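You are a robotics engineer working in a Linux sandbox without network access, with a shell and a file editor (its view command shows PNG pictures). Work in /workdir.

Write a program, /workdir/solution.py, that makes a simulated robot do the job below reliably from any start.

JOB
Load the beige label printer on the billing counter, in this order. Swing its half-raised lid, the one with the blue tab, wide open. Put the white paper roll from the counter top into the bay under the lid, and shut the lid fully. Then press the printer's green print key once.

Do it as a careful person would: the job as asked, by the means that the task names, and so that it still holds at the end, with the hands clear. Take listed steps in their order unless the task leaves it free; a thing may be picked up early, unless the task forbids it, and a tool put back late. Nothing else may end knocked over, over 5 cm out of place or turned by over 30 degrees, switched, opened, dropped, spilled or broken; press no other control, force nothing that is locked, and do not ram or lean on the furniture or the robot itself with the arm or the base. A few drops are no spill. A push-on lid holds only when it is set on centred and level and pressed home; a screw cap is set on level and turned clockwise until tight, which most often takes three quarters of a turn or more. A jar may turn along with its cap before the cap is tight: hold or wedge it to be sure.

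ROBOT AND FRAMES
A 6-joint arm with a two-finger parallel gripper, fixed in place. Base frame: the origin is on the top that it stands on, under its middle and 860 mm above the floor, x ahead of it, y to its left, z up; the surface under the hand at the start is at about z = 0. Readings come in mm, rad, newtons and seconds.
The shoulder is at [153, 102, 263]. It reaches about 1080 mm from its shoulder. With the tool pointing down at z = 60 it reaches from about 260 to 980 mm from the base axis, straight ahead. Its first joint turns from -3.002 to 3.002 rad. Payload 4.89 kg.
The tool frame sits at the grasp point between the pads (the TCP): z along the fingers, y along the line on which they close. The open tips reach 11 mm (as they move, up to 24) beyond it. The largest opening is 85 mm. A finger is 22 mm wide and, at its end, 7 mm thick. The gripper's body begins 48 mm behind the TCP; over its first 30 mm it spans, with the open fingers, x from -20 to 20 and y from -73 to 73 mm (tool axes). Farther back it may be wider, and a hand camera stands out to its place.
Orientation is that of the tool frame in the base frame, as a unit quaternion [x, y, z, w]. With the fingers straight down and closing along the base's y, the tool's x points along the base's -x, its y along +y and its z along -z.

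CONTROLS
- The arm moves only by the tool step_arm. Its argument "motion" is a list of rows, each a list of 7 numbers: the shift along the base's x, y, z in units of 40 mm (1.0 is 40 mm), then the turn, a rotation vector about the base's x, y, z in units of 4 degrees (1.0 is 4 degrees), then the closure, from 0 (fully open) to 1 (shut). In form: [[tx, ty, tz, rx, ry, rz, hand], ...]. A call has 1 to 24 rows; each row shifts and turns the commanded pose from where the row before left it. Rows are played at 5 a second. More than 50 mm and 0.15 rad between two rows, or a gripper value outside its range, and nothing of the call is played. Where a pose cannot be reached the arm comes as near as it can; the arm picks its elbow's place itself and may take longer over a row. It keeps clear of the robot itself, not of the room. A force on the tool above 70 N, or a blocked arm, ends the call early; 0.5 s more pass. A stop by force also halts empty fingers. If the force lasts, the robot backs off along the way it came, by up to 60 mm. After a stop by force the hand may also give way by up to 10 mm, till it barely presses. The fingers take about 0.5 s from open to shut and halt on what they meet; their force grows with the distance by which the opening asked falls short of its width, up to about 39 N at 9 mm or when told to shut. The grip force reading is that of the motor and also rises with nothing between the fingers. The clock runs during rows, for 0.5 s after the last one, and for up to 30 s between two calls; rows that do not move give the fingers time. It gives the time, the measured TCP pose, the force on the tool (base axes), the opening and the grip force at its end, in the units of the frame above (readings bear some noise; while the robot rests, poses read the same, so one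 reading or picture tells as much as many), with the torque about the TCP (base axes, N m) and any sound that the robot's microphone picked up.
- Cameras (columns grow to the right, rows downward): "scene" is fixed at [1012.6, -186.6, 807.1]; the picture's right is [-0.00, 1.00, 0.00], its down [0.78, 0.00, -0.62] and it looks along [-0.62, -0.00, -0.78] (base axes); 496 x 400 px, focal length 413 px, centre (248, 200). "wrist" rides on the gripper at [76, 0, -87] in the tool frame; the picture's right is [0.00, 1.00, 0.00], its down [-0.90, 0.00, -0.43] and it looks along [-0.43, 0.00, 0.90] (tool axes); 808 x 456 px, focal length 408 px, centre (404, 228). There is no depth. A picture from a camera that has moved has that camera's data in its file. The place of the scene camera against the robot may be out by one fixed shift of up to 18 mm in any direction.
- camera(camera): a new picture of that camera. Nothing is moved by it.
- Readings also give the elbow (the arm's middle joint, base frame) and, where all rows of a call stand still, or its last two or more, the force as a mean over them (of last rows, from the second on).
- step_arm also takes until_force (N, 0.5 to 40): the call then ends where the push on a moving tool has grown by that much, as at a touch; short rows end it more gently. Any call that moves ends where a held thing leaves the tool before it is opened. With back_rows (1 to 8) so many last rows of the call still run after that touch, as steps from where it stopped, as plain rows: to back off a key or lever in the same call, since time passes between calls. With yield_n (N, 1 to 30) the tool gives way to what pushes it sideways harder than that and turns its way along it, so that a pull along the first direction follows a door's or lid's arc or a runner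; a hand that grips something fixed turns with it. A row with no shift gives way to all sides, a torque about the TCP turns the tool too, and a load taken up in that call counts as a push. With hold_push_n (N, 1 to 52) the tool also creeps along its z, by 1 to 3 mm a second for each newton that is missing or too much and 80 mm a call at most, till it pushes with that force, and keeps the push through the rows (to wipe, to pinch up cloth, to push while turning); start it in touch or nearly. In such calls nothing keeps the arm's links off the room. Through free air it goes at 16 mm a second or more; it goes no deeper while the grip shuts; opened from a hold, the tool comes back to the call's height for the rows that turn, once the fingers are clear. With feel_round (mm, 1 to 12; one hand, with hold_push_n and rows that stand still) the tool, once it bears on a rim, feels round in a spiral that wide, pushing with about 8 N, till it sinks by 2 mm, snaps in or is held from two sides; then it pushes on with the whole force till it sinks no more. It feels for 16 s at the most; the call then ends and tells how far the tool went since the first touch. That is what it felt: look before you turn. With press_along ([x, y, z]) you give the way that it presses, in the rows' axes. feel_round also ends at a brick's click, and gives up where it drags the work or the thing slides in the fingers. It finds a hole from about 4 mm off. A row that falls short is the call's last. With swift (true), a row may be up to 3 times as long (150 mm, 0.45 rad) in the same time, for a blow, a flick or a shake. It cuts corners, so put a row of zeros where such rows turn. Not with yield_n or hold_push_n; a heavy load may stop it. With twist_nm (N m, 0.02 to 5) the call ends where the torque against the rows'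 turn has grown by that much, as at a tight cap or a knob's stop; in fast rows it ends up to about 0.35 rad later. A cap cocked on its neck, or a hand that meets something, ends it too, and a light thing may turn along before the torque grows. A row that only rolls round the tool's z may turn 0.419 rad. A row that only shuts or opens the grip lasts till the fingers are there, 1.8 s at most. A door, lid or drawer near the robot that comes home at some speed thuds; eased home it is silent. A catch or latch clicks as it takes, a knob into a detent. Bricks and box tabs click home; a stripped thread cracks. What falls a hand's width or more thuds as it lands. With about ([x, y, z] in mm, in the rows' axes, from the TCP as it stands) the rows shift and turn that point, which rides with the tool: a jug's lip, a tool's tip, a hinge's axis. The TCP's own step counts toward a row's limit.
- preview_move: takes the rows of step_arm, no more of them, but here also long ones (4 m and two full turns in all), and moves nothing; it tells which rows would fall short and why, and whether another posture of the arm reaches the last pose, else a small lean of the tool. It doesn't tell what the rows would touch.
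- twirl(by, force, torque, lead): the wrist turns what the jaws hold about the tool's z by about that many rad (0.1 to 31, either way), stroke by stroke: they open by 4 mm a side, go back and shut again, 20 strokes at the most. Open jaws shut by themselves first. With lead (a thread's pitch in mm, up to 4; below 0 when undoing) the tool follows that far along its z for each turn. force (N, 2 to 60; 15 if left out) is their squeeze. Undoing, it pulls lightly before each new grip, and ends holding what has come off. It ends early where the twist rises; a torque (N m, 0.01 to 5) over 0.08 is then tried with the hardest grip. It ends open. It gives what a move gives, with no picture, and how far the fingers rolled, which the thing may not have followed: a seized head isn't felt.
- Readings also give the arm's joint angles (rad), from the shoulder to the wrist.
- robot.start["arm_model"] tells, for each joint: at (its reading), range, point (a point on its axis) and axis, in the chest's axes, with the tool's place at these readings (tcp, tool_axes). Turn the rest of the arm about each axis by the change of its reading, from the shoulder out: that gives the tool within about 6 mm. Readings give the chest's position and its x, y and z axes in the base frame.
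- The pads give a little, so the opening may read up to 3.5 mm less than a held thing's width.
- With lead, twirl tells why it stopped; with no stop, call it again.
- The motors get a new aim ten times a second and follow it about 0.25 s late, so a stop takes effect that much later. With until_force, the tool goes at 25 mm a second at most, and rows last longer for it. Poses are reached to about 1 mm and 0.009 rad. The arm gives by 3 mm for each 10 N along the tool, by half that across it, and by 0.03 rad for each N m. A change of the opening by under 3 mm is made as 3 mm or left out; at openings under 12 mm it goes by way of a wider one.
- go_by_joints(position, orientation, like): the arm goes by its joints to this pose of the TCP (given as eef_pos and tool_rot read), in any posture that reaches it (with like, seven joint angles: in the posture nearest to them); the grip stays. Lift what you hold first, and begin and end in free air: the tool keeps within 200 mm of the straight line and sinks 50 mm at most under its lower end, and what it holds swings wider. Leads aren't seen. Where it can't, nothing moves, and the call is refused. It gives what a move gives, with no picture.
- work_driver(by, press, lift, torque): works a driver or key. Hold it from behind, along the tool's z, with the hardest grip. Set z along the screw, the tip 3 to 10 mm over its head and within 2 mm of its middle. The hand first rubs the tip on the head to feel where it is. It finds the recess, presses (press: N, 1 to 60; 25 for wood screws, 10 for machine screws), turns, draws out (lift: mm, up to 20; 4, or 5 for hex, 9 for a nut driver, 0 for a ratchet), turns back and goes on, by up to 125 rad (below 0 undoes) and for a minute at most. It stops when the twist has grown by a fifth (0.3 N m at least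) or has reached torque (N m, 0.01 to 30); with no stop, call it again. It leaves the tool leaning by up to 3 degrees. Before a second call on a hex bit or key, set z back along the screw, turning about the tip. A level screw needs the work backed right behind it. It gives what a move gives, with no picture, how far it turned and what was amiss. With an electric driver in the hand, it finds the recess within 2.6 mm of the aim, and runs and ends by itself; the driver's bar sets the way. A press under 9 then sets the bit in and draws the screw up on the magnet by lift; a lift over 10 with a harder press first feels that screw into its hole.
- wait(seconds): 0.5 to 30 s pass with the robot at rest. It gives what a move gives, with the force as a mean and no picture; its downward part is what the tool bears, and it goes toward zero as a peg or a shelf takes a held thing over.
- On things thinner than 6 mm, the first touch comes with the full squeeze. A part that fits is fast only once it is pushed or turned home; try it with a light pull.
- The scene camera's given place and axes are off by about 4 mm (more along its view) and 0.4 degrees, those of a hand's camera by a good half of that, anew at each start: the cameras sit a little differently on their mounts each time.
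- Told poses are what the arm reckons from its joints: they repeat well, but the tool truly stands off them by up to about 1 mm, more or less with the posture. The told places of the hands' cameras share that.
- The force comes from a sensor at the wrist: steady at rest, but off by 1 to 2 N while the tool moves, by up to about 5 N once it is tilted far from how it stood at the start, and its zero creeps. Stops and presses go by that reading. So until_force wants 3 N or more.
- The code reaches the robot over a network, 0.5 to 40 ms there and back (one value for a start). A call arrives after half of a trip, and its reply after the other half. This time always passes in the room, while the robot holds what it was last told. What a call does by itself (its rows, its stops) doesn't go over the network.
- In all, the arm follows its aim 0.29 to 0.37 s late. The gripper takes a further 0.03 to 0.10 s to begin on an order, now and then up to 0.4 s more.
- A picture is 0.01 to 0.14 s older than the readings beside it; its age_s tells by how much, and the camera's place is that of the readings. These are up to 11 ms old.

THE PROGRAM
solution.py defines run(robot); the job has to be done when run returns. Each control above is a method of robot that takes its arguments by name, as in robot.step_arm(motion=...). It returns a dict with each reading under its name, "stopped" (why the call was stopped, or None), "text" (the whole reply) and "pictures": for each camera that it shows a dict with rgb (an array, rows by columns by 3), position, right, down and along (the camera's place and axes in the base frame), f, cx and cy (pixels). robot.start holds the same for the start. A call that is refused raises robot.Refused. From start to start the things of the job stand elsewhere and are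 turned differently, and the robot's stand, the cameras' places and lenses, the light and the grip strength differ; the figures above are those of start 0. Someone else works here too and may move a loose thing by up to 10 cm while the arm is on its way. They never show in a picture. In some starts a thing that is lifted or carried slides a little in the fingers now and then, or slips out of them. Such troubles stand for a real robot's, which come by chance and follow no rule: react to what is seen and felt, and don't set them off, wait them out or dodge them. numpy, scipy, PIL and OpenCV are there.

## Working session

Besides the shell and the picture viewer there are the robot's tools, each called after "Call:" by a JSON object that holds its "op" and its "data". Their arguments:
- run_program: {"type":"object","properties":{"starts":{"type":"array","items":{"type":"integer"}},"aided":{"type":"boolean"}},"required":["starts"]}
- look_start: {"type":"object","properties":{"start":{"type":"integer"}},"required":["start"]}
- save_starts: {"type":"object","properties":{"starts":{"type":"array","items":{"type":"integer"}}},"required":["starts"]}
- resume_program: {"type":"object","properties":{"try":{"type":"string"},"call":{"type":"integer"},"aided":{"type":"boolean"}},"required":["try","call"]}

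Start 0 reads:
time: 0.0
eef_pos: [540.1, -254.0, 373.4]
tool_rot: [0.0, 1.0, -0.001, 0.0]
wrist_force: [0.0, 0.0, 0.0]
wrist_torque: [0.0, 0.0, 0.0]
finger_gap: 85.1
grip_force: 0.1
joint angles: [-0.733, 0.098, 0.0, 1.655, 1.754, 1.573, -0.733]
elbow: [95.0, -23.1, 686.1]
chest position: [-1.1, 0.2, 262.9]
chest axes: [[1.0, -0.0002, 0.0], [0.0002, 1.0, 0.0], [0.0, 0.0, 1.0]]
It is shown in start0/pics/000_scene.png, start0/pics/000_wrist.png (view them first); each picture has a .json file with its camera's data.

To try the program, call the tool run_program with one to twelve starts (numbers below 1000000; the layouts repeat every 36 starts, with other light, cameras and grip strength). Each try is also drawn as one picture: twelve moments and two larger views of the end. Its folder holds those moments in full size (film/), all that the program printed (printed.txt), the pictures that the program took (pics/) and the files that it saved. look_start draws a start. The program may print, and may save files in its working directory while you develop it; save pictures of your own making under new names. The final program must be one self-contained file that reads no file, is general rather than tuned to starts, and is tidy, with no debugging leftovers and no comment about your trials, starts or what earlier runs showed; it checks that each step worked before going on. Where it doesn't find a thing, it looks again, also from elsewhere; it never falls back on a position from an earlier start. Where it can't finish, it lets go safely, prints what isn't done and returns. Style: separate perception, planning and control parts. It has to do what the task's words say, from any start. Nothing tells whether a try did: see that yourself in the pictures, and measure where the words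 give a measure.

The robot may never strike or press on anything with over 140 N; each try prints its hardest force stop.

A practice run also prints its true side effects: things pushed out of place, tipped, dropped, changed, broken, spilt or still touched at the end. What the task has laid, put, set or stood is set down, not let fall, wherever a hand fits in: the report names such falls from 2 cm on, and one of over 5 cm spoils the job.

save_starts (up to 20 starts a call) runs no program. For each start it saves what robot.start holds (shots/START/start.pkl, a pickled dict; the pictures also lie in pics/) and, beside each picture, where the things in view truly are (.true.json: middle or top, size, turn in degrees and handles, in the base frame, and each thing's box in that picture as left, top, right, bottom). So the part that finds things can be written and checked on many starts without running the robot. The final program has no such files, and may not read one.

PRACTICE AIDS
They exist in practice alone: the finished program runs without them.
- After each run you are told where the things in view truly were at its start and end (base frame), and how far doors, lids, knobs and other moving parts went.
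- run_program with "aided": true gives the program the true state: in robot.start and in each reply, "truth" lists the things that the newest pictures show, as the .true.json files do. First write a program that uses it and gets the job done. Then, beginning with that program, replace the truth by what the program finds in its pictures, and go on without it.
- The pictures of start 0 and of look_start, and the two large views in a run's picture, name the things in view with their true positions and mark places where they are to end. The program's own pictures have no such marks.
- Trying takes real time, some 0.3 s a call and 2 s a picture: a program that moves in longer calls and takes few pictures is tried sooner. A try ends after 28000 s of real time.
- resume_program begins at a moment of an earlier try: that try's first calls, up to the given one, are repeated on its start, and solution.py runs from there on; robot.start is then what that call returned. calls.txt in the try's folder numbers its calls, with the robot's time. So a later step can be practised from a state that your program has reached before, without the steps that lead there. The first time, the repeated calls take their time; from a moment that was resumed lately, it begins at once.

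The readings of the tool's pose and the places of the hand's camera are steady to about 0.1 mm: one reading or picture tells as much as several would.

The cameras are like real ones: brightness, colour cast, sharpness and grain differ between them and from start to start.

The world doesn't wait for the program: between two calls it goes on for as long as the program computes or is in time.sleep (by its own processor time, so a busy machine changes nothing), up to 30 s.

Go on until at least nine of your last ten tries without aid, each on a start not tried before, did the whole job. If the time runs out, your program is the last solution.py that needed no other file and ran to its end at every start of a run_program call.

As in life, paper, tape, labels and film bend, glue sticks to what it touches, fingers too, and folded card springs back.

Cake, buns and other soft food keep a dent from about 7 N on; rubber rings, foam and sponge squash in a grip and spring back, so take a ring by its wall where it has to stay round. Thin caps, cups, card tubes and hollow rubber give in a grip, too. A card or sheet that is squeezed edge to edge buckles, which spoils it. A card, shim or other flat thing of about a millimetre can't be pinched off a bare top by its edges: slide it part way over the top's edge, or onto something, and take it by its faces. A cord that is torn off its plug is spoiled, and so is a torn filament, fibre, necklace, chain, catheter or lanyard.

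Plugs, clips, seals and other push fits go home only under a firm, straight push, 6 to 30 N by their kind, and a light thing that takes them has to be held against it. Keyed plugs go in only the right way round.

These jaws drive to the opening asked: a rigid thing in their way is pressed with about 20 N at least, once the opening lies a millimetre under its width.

```bash
cd /workdir; ls -laR . | head -50; cat start0/pics/*.json; nproc; free -g; python3 -c "import cv2, scipy, numpy; print(cv2.__version__, scipy.__version__, numpy.__version__)"; pip list 2>/dev/null
```

```text
.:
total 16
drwxr-xr-x  4 agent agent 4096 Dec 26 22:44 .
drwxr-xr-x 22 root  root  4096 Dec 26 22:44 ..
drwxr-xr-x  2 agent agent 4096 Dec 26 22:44 pics
drwxr-xr-x  3 agent agent 4096 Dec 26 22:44 start0

./pics:
total 8
drwxr-xr-x 2 agent agent 4096 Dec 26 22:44 .
drwxr-xr-x 4 agent agent 4096 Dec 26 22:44 ..

./start0:
total 12
drwxr-xr-x 3 agent agent 4096 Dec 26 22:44 .
drwxr-xr-x 4 agent agent 4096 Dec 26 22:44 ..
drwxr-xr-x 2 agent agent 4096 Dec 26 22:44 pics

./start0/pics:
total 856
drwxr-xr-x 2 agent agent   4096 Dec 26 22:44 .
drwxr-xr-x 3 agent agent   4096 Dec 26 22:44 ..
-rw-r--r-- 1 agent agent    193 Jan  1  1970 000_scene.json
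-rw-r--r-- 1 agent agent 324996 Jan  1  1970 000_scene.png
-rw-r--r-- 1 agent agent    195 Jan  1  1970 000_wrist.json
-rw-r--r-- 1 agent agent 530196 Jan  1  1970 000_wrist.png
{"position": [1012.6, -186.6, 807.1], "right": [-0.0049, 1.0, 0.0], "down": [0.7845, 0.0038, -0.6201], "along": [-0.6201, -0.003, -0.7845], "f": 412.6, "cx": 248.0, "cy": 200.0, "age_s": 0.078}{"position": [464.3, -253.8, 460.2], "right": [-0.0003, 1.0, -0.0009], "down": [0.9029, 0.0007, 0.4299], "along": [0.4299, -0.0007, -0.9029], "f": 408.3, "cx": 404.0, "cy": 228.0, "age_s": 0.024}2
               total        used        free      shared  buff/cache   available
Mem:               3           0           3           0           0           3
Swap:              0           0           0
4.12.0 1.16.1 2.3.5
```

View /workdir/start0/pics/000_scene.png

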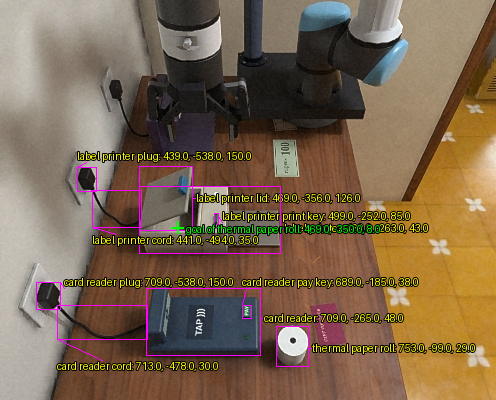

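View /workdir/start0/pics/000_wrist.png

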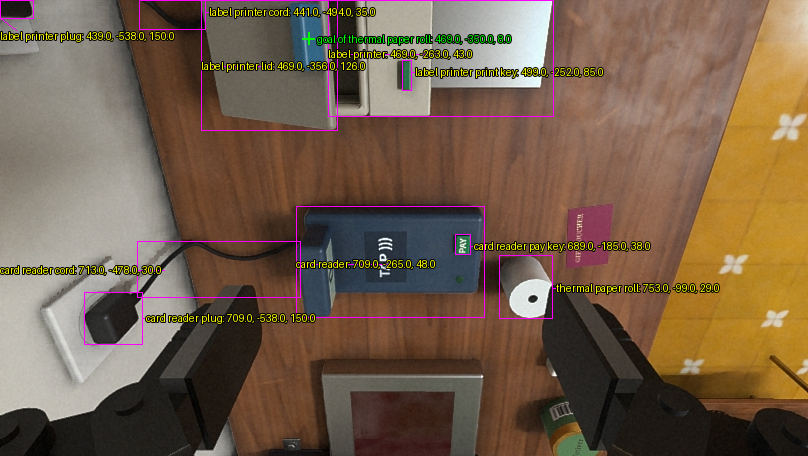

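Call:
{"op": "save_starts", "data": {"starts": [0,1,2,3,4,5,6,7,8,9,10,11,12,13,14,15,16,17,18,19]}}

```text
shots/0: start.pkl, pics/000_scene.true.json, pics/000_wrist.true.json
shots/1: start.pkl, pics/000_scene.true.json, pics/000_wrist.true.json
shots/2: start.pkl, pics/000_scene.true.json, pics/000_wrist.true.json
shots/3: start.pkl, pics/000_scene.true.json, pics/000_wrist.true.json
shots/4: start.pkl, pics/000_scene.true.json, pics/000_wrist.true.json
shots/5: start.pkl, pics/000_scene.true.json, pics/000_wrist.true.json
shots/6: start.pkl, pics/000_scene.true.json, pics/000_wrist.true.json
shots/7: start.pkl, pics/000_scene.true.json, pics/000_wrist.true.json
shots/8: start.pkl, pics/000_scene.true.json, pics/000_wrist.true.json
shots/9: start.pkl, pics/000_scene.true.json, pics/000_wrist.true.json
shots/10: start.pkl, pics/000_scene.true.json, pics/000_wrist.true.json
shots/11: start.pkl, pics/000_scene.true.json, pics/000_wrist.true.json
shots/12: start.pkl, pics/000_scene.true.json, pics/000_wrist.true.json
shots/13: start.pkl, pics/000_scene.true.json, pics/000_wrist.true.json
shots/14: start.pkl, pics/000_scene.true.json, pics/000_wrist.true.json
shots/15: start.pkl, pics/000_scene.true.json, pics/000_wrist.true.json
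shots/16: start.pkl, pics/000_scene.true.json, pics/000_wrist.true.json
shots/17: start.pkl, pics/000_scene.true.json, pics/000_wrist.true.json
shots/18: start.pkl, pics/000_scene.true.json, pics/000_wrist.true.json
shots/19: start.pkl, pics/000_scene.true.json, pics/000_wrist.true.json
```

Call:
{"op": "save_starts", "data": {"starts": [20,21,22,23,24,25]}}

```text
shots/20: start.pkl, pics/000_scene.true.json, pics/000_wrist.true.json
shots/21: start.pkl, pics/000_scene.true.json, pics/000_wrist.true.json
shots/22: start.pkl, pics/000_scene.true.json, pics/000_wrist.true.json
shots/23: start.pkl, pics/000_scene.true.json, pics/000_wrist.true.json
shots/24: start.pkl, pics/000_scene.true.json, pics/000_wrist.true.json
shots/25: start.pkl, pics/000_scene.true.json, pics/000_wrist.true.json
```

```bash
cd /workdir; ls -R shots/0; cat shots/0/pics/000_scene.true.json; echo; cat shots/0/pics/000_wrist.true.json; python3 -c "
import pickle
d=pickle.load(open('shots/0/start.pkl','rb'))
for k,v in d.items():
    if k=='pictures':
        for c,p in v.items(): print(c,{a:(b.shape if hasattr(b,'shape') and b.ndim>1 else b) for a,b in p.items()})
    else: print(k,repr(v))
"
```

```text
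shots/0:
pics
start.pkl

shots/0/pics:
000_scene.json
000_scene.png
000_scene.true.json
000_wrist.json
000_wrist.png
000_wrist.true.json
{"time_s": 0.0, "things": [{"name": "label printer lid", "centre": [469.0, -356.0, 126.0], "handles": [[469.0, -318.0, 166.0]], "moves": "turns", "axis": [1.0, 0.0, 0.0], "pivot": [469.0, -414.0, 92.0], "now": 30.0, "shut_open": [0.0, 100.0], "box": [139, 166, 192, 230]}, {"name": "thermal paper roll", "centre": [753.0, -99.0, 29.0], "size": [56.0, 56.0, 57.0], "yaw": -162.0, "tilt": 0, "foot_top_z": [0.0, 57.0], "box": [276, 326, 308, 366]}, {"name": "label printer roll bay", "top": [469.0, -350.0, 8.0], "size": [108.0, 108.0], "yaw": 180.0}, {"name": "label printer print key", "centre": [499.0, -252.0, 85.0], "handles": [[499.0, -248.0, 85.0]], "moves": "slides", "axis": [0.0, -1.0, 0.0], "now": -0.0, "shut_open": [0.0, 3.0], "box": [214, 213, 218, 224]}, {"name": "label printer", "centre": [469.0, -263.0, 43.0], "size": [130.0, 305.0, 85.0], "yaw": 180.0, "tilt": 0, "foot_top_z": [0.0, 85.0], "box": [139, 186, 280, 253]}, {"name": "label printer plug", "centre": [439.0, -538.0, 150.0], "size": [36.0, 40.0, 43.0], "yaw": 180.0, "tilt": 90, "foot_top_z": [130.0, 170.0], "box": [77, 167, 96, 191]}, {"name": "card reader pay key", "centre": [689.0, -185.0, 38.0], "handles": [[689.0, -185.0, 42.0]], "moves": "slides", "axis": [0.0, 0.0, -1.0], "now": -0.0, "shut_open": [0.0, 3.0], "box": [242, 305, 251, 318]}, {"name": "card reader", "centre": [709.0, -265.0, 48.0], "size": [110.0, 210.0, 95.0], "yaw": 180.0, "tilt": 0, "foot_top_z": [0.0, 95.0], "box": [146, 288, 260, 355]}, {"name": "card reader plug", "centre": [709.0, -538.0, 150.0], "size": [36.0, 40.0, 43.0], "yaw": 180.0, "tilt": 90, "foot_top_z": [130.0, 170.0], "box": [36, 282, 60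, 309]}, {"name": "label printer cord", "centre": [441.0, -494.0, 35.0], "corners": [[440.0, -526.0, 113.0], [439.0, -416.0, 20.0], [439.0, -416.0, 20.0], [433.0, -530.0, 48.0]], "top_z": 120.0, "box": [92, 190, 141, 227]}, {"name": "card reader cord", "centre": [713.0, -478.0, 30.0], "corners": [[709.0, -527.0, 91.0], [709.0, -371.0, 15.0], [709.0, -371.0, 15.0], [706.0, -528.0, 48.0]], "top_z": 120.0, "box": [57, 305, 147, 339]}]}
{"time_s": 0.0, "things": [{"name": "label printer lid", "centre": [469.0, -356.0, 126.0], "handles": [[469.0, -318.0, 166.0]], "moves": "turns", "axis": [1.0, 0.0, 0.0], "pivot": [469.0, -414.0, 92.0], "now": 30.0, "shut_open": [0.0, 100.0], "box": [201, 0, 337, 130]}, {"name": "thermal paper roll", "centre": [753.0, -99.0, 29.0], "size": [56.0, 56.0, 57.0], "yaw": -162.0, "tilt": 0, "foot_top_z": [0.0, 57.0], "box": [499, 255, 552, 318]}, {"name": "label printer roll bay", "top": [469.0, -350.0, 8.0], "size": [108.0, 108.0], "yaw": 180.0}, {"name": "label printer print key", "centre": [499.0, -252.0, 85.0], "handles": [[499.0, -248.0, 85.0]], "moves": "slides", "axis": [0.0, -1.0, 0.0], "now": -0.0, "shut_open": [0.0, 3.0], "box": [402, 60, 411, 90]}, {"name": "label printer", "centre": [469.0, -263.0, 43.0], "size": [130.0, 305.0, 85.0], "yaw": 180.0, "tilt": 0, "foot_top_z": [0.0, 85.0], "box": [328, 0, 553, 116]}, {"name": "label printer plug", "centre": [439.0, -538.0, 150.0], "size": [36.0, 40.0, 43.0], "yaw": 180.0, "tilt": 90, "foot_top_z": [130.0, 170.0], "box": [0, 0, 33, 18]}, {"name": "card reader pay key", "centre": [689.0, -185.0, 38.0], "handles": [[689.0, -185.0, 42.0]], "moves": "slides", "axis": [0.0, 0.0, -1.0], "now": -0.0, "shut_open": [0.0, 3.0], "box": [455, 234, 470, 254]}, {"name": "card reader", "centre": [709.0, -265.0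, 48.0], "size": [110.0, 210.0, 95.0], "yaw": 180.0, "tilt": 0, "foot_top_z": [0.0, 95.0], "box": [296, 206, 484, 317]}, {"name": "card reader plug", "centre": [709.0, -538.0, 150.0], "size": [36.0, 40.0, 43.0], "yaw": 180.0, "tilt": 90, "foot_top_z": [130.0, 170.0], "box": [84, 292, 142, 344]}, {"name": "label printer cord", "centre": [441.0, -494.0, 35.0], "corners": [[440.0, -526.0, 113.0], [439.0, -416.0, 20.0], [439.0, -416.0, 20.0], [433.0, -530.0, 48.0]], "top_z": 120.0, "box": [139, 0, 205, 29]}, {"name": "card reader cord", "centre": [713.0, -478.0, 30.0], "corners": [[709.0, -527.0, 91.0], [709.0, -371.0, 15.0], [709.0, -371.0, 15.0], [706.0, -528.0, 48.0]], "top_z": 120.0, "box": [137, 241, 300, 297]}]}stopped None
text 'time: 0.0\neef_pos: [540.1, -254.0, 373.4]\ntool_rot: [0.0, 1.0, -0.001, 0.0]\nwrist_force: [0.0, 0.0, 0.0]\nwrist_torque: [0.0, 0.0, 0.0]\nfinger_gap: 85.1\ngrip_force: 0.1\njoint angles: [-0.733, 0.098, 0.0, 1.655, 1.754, 1.573, -0.733]\nelbow: [95.0, -23.1, 686.1]\nchest position: [-1.1, 0.2, 262.9]\nchest axes: [[1.0, -0.0002, 0.0], [0.0002, 1.0, 0.0], [0.0, 0.0, 1.0]]'
time 0.0
eef_pos [540.1, -254.0, 373.4]
tool_rot [0.0, 1.0, -0.001, 0.0]
wrist_force [0.0, 0.0, 0.0]
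wrist_torque [0.0, 0.0, 0.0]
finger_gap 85.1
grip_force 0.1
joint angles [-0.733, 0.098, 0.0, 1.655, 1.754, 1.573, -0.733]
elbow [95.0, -23.1, 686.1]
chest position [-1.1, 0.2, 262.9]
chest axes [[1.0, -0.0002, 0.0], [0.0002, 1.0, 0.0], [0.0, 0.0, 1.0]]
scene {'position': array([1012.6, -186.6,  807.1]), 'right': array([-0.0049,  1.    ,  0.    ]), 'down': array([ 0.7845,  0.0038, -0.6201]), 'along': array([-0.6201, -0.003 , -0.7845]), 'f': 412.6, 'cx': 248.0, 'cy': 200.0, 'age_s': 0.078, 'rgb': (400, 496, 3)}
wrist {'position': array([ 464.3, -253.8,  460.2]), 'right': array([-3.e-04,  1.e+00, -9.e-04]), 'down': array([9.029e-01, 7.000e-04, 4.299e-01]), 'along': array([ 4.299e-01, -7.000e-04, -9.029e-01]), 'f': 408.3, 'cx': 404.0, 'cy': 228.0, 'age_s': 0.024, 'rgb': (456, 808, 3)}
arm_model {'at': [-0.73356, 0.09861, 0.0, 1.65405, 1.75318, 1.57184, -0.73374], 'range': [[-2.96706, 2.96706], [-1.65806, 1.95477], [0.0, 0.0], [0.03491, 2.86234], [-1.15192, 4.76475], [-2.96706, 2.96706], [-3.05433, 3.05433]], 'point': [[60.0, 0.0, 0.0], [152.4, 102.5, 0.0], [152.4, 102.5, 0.0], [95.7, -22.8, 423.0], [382.1, -280.9, 352.1], [467.1, -186.6, 352.1], [541.4, -253.7, 252.2]], 'axis': [[0.0, 0.0, 1.0], [0.6695, 0.7428, 0.0], [0.0, 0.0, 0.0], [0.6695, 0.7428, 0.0], [-0.6695, -0.7428, 0.0], [-0.7428, 0.6695, -0.0007], [-0.0002, -0.0013, -1.0]], 'slides': [False, False, False, False, False, False, False], 'tcp': [541.4, -253.9, 110.2], 'tool_axes': [[-1.0, -0.0001, 0.0002], [-0.0001, 1.0, -0.0013], [-0.0002, -0.0013, -1.0]]}
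```

```bash
cd /workdir; mkdir -p dev; cat > dev/mont.py <<'E'
import pickle, numpy as np, cv2, json
for cam,name,cols in (('scene','s',4),('wrist','w',3)):
    ims=[]
    for s in range(26):
        d=pickle.load(open(f'shots/{s}/start.pkl','rb'))
        im=d['pictures'][cam]['rgb'][:,:,::-1].copy()
        im=cv2.resize(im,(496,400) if cam=='scene' else (646,364))
        cv2.putText(im,str(s),(5,25),0,0.9,(0,0,255),2)
        ims.append(im)
    while len(ims)%12: ims.append(ims[0]*0)
    for k in range(0,len(ims),12):
        g=ims[k:k+12]
        cv2.imwrite(f'dev/m_{name}{k//12}.png',np.vstack([np.hstack(g[i:i+cols]) for i in range(0,12,cols)]))
for s in range(26):
    d=pickle.load(open(f'shots/{s}/start.pkl','rb'))
    T={}
    for c in('scene','wrist'):
        for t in json.load(open(f'shots/{s}/pics/000_{c}.true.json'))['things']: T[t['name']]=t
    p=T['label printer'];l=T['label printer lid'];r=T['thermal paper roll'];k=T['label printer print key'];b=T['label printer roll bay']
    print(s,d['eef_pos'],d['tool_rot'],d['pictures']['scene']['position'],d['pictures']['scene']['rgb'].shape,d['pictures']['scene']['f'],d['pictures']['wrist']['rgb'].shape,d['pictures']['wrist']['f'])
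    print('   P',p['centre'],p['size'],p['yaw'],'L',l['pivot'],l['axis'],l['now'],l['shut_open'],l['handles'],'\n   R',r['centre'],r['size'],r['tilt'],'K',k['centre'],k['handles'],k['axis'],'B',b['top'],b['size'], [n for n in T if not n.startswith('label') and not n.startswith('card') and not n.startswith('thermal')])
E
python3 dev/mont.py
```

```text
0 [540.1, -254.0, 373.4] [0.0, 1.0, -0.001, 0.0] [1012.6 -186.6  807.1] (400, 496, 3) 412.6 (456, 808, 3) 408.3
   P [469.0, -263.0, 43.0] [130.0, 305.0, 85.0] 180.0 L [469.0, -414.0, 92.0] [1.0, 0.0, 0.0] 30.0 [0.0, 100.0] [[469.0, -318.0, 166.0]] 
   R [753.0, -99.0, 29.0] [56.0, 56.0, 57.0] 0 K [499.0, -252.0, 85.0] [[499.0, -248.0, 85.0]] [0.0, -1.0, 0.0] B [469.0, -350.0, 8.0] [108.0, 108.0] []Traceback (most recent call last):
  File "/workdir/dev/mont.py", line 19, in <module>
    p=T['label printer'];l=T['label printer lid'];r=T['thermal paper roll'];k=T['label printer print key'];b=T['label printer roll bay']
      ~^^^^^^^^^^^^^^^^^
KeyError: 'label printer'
```

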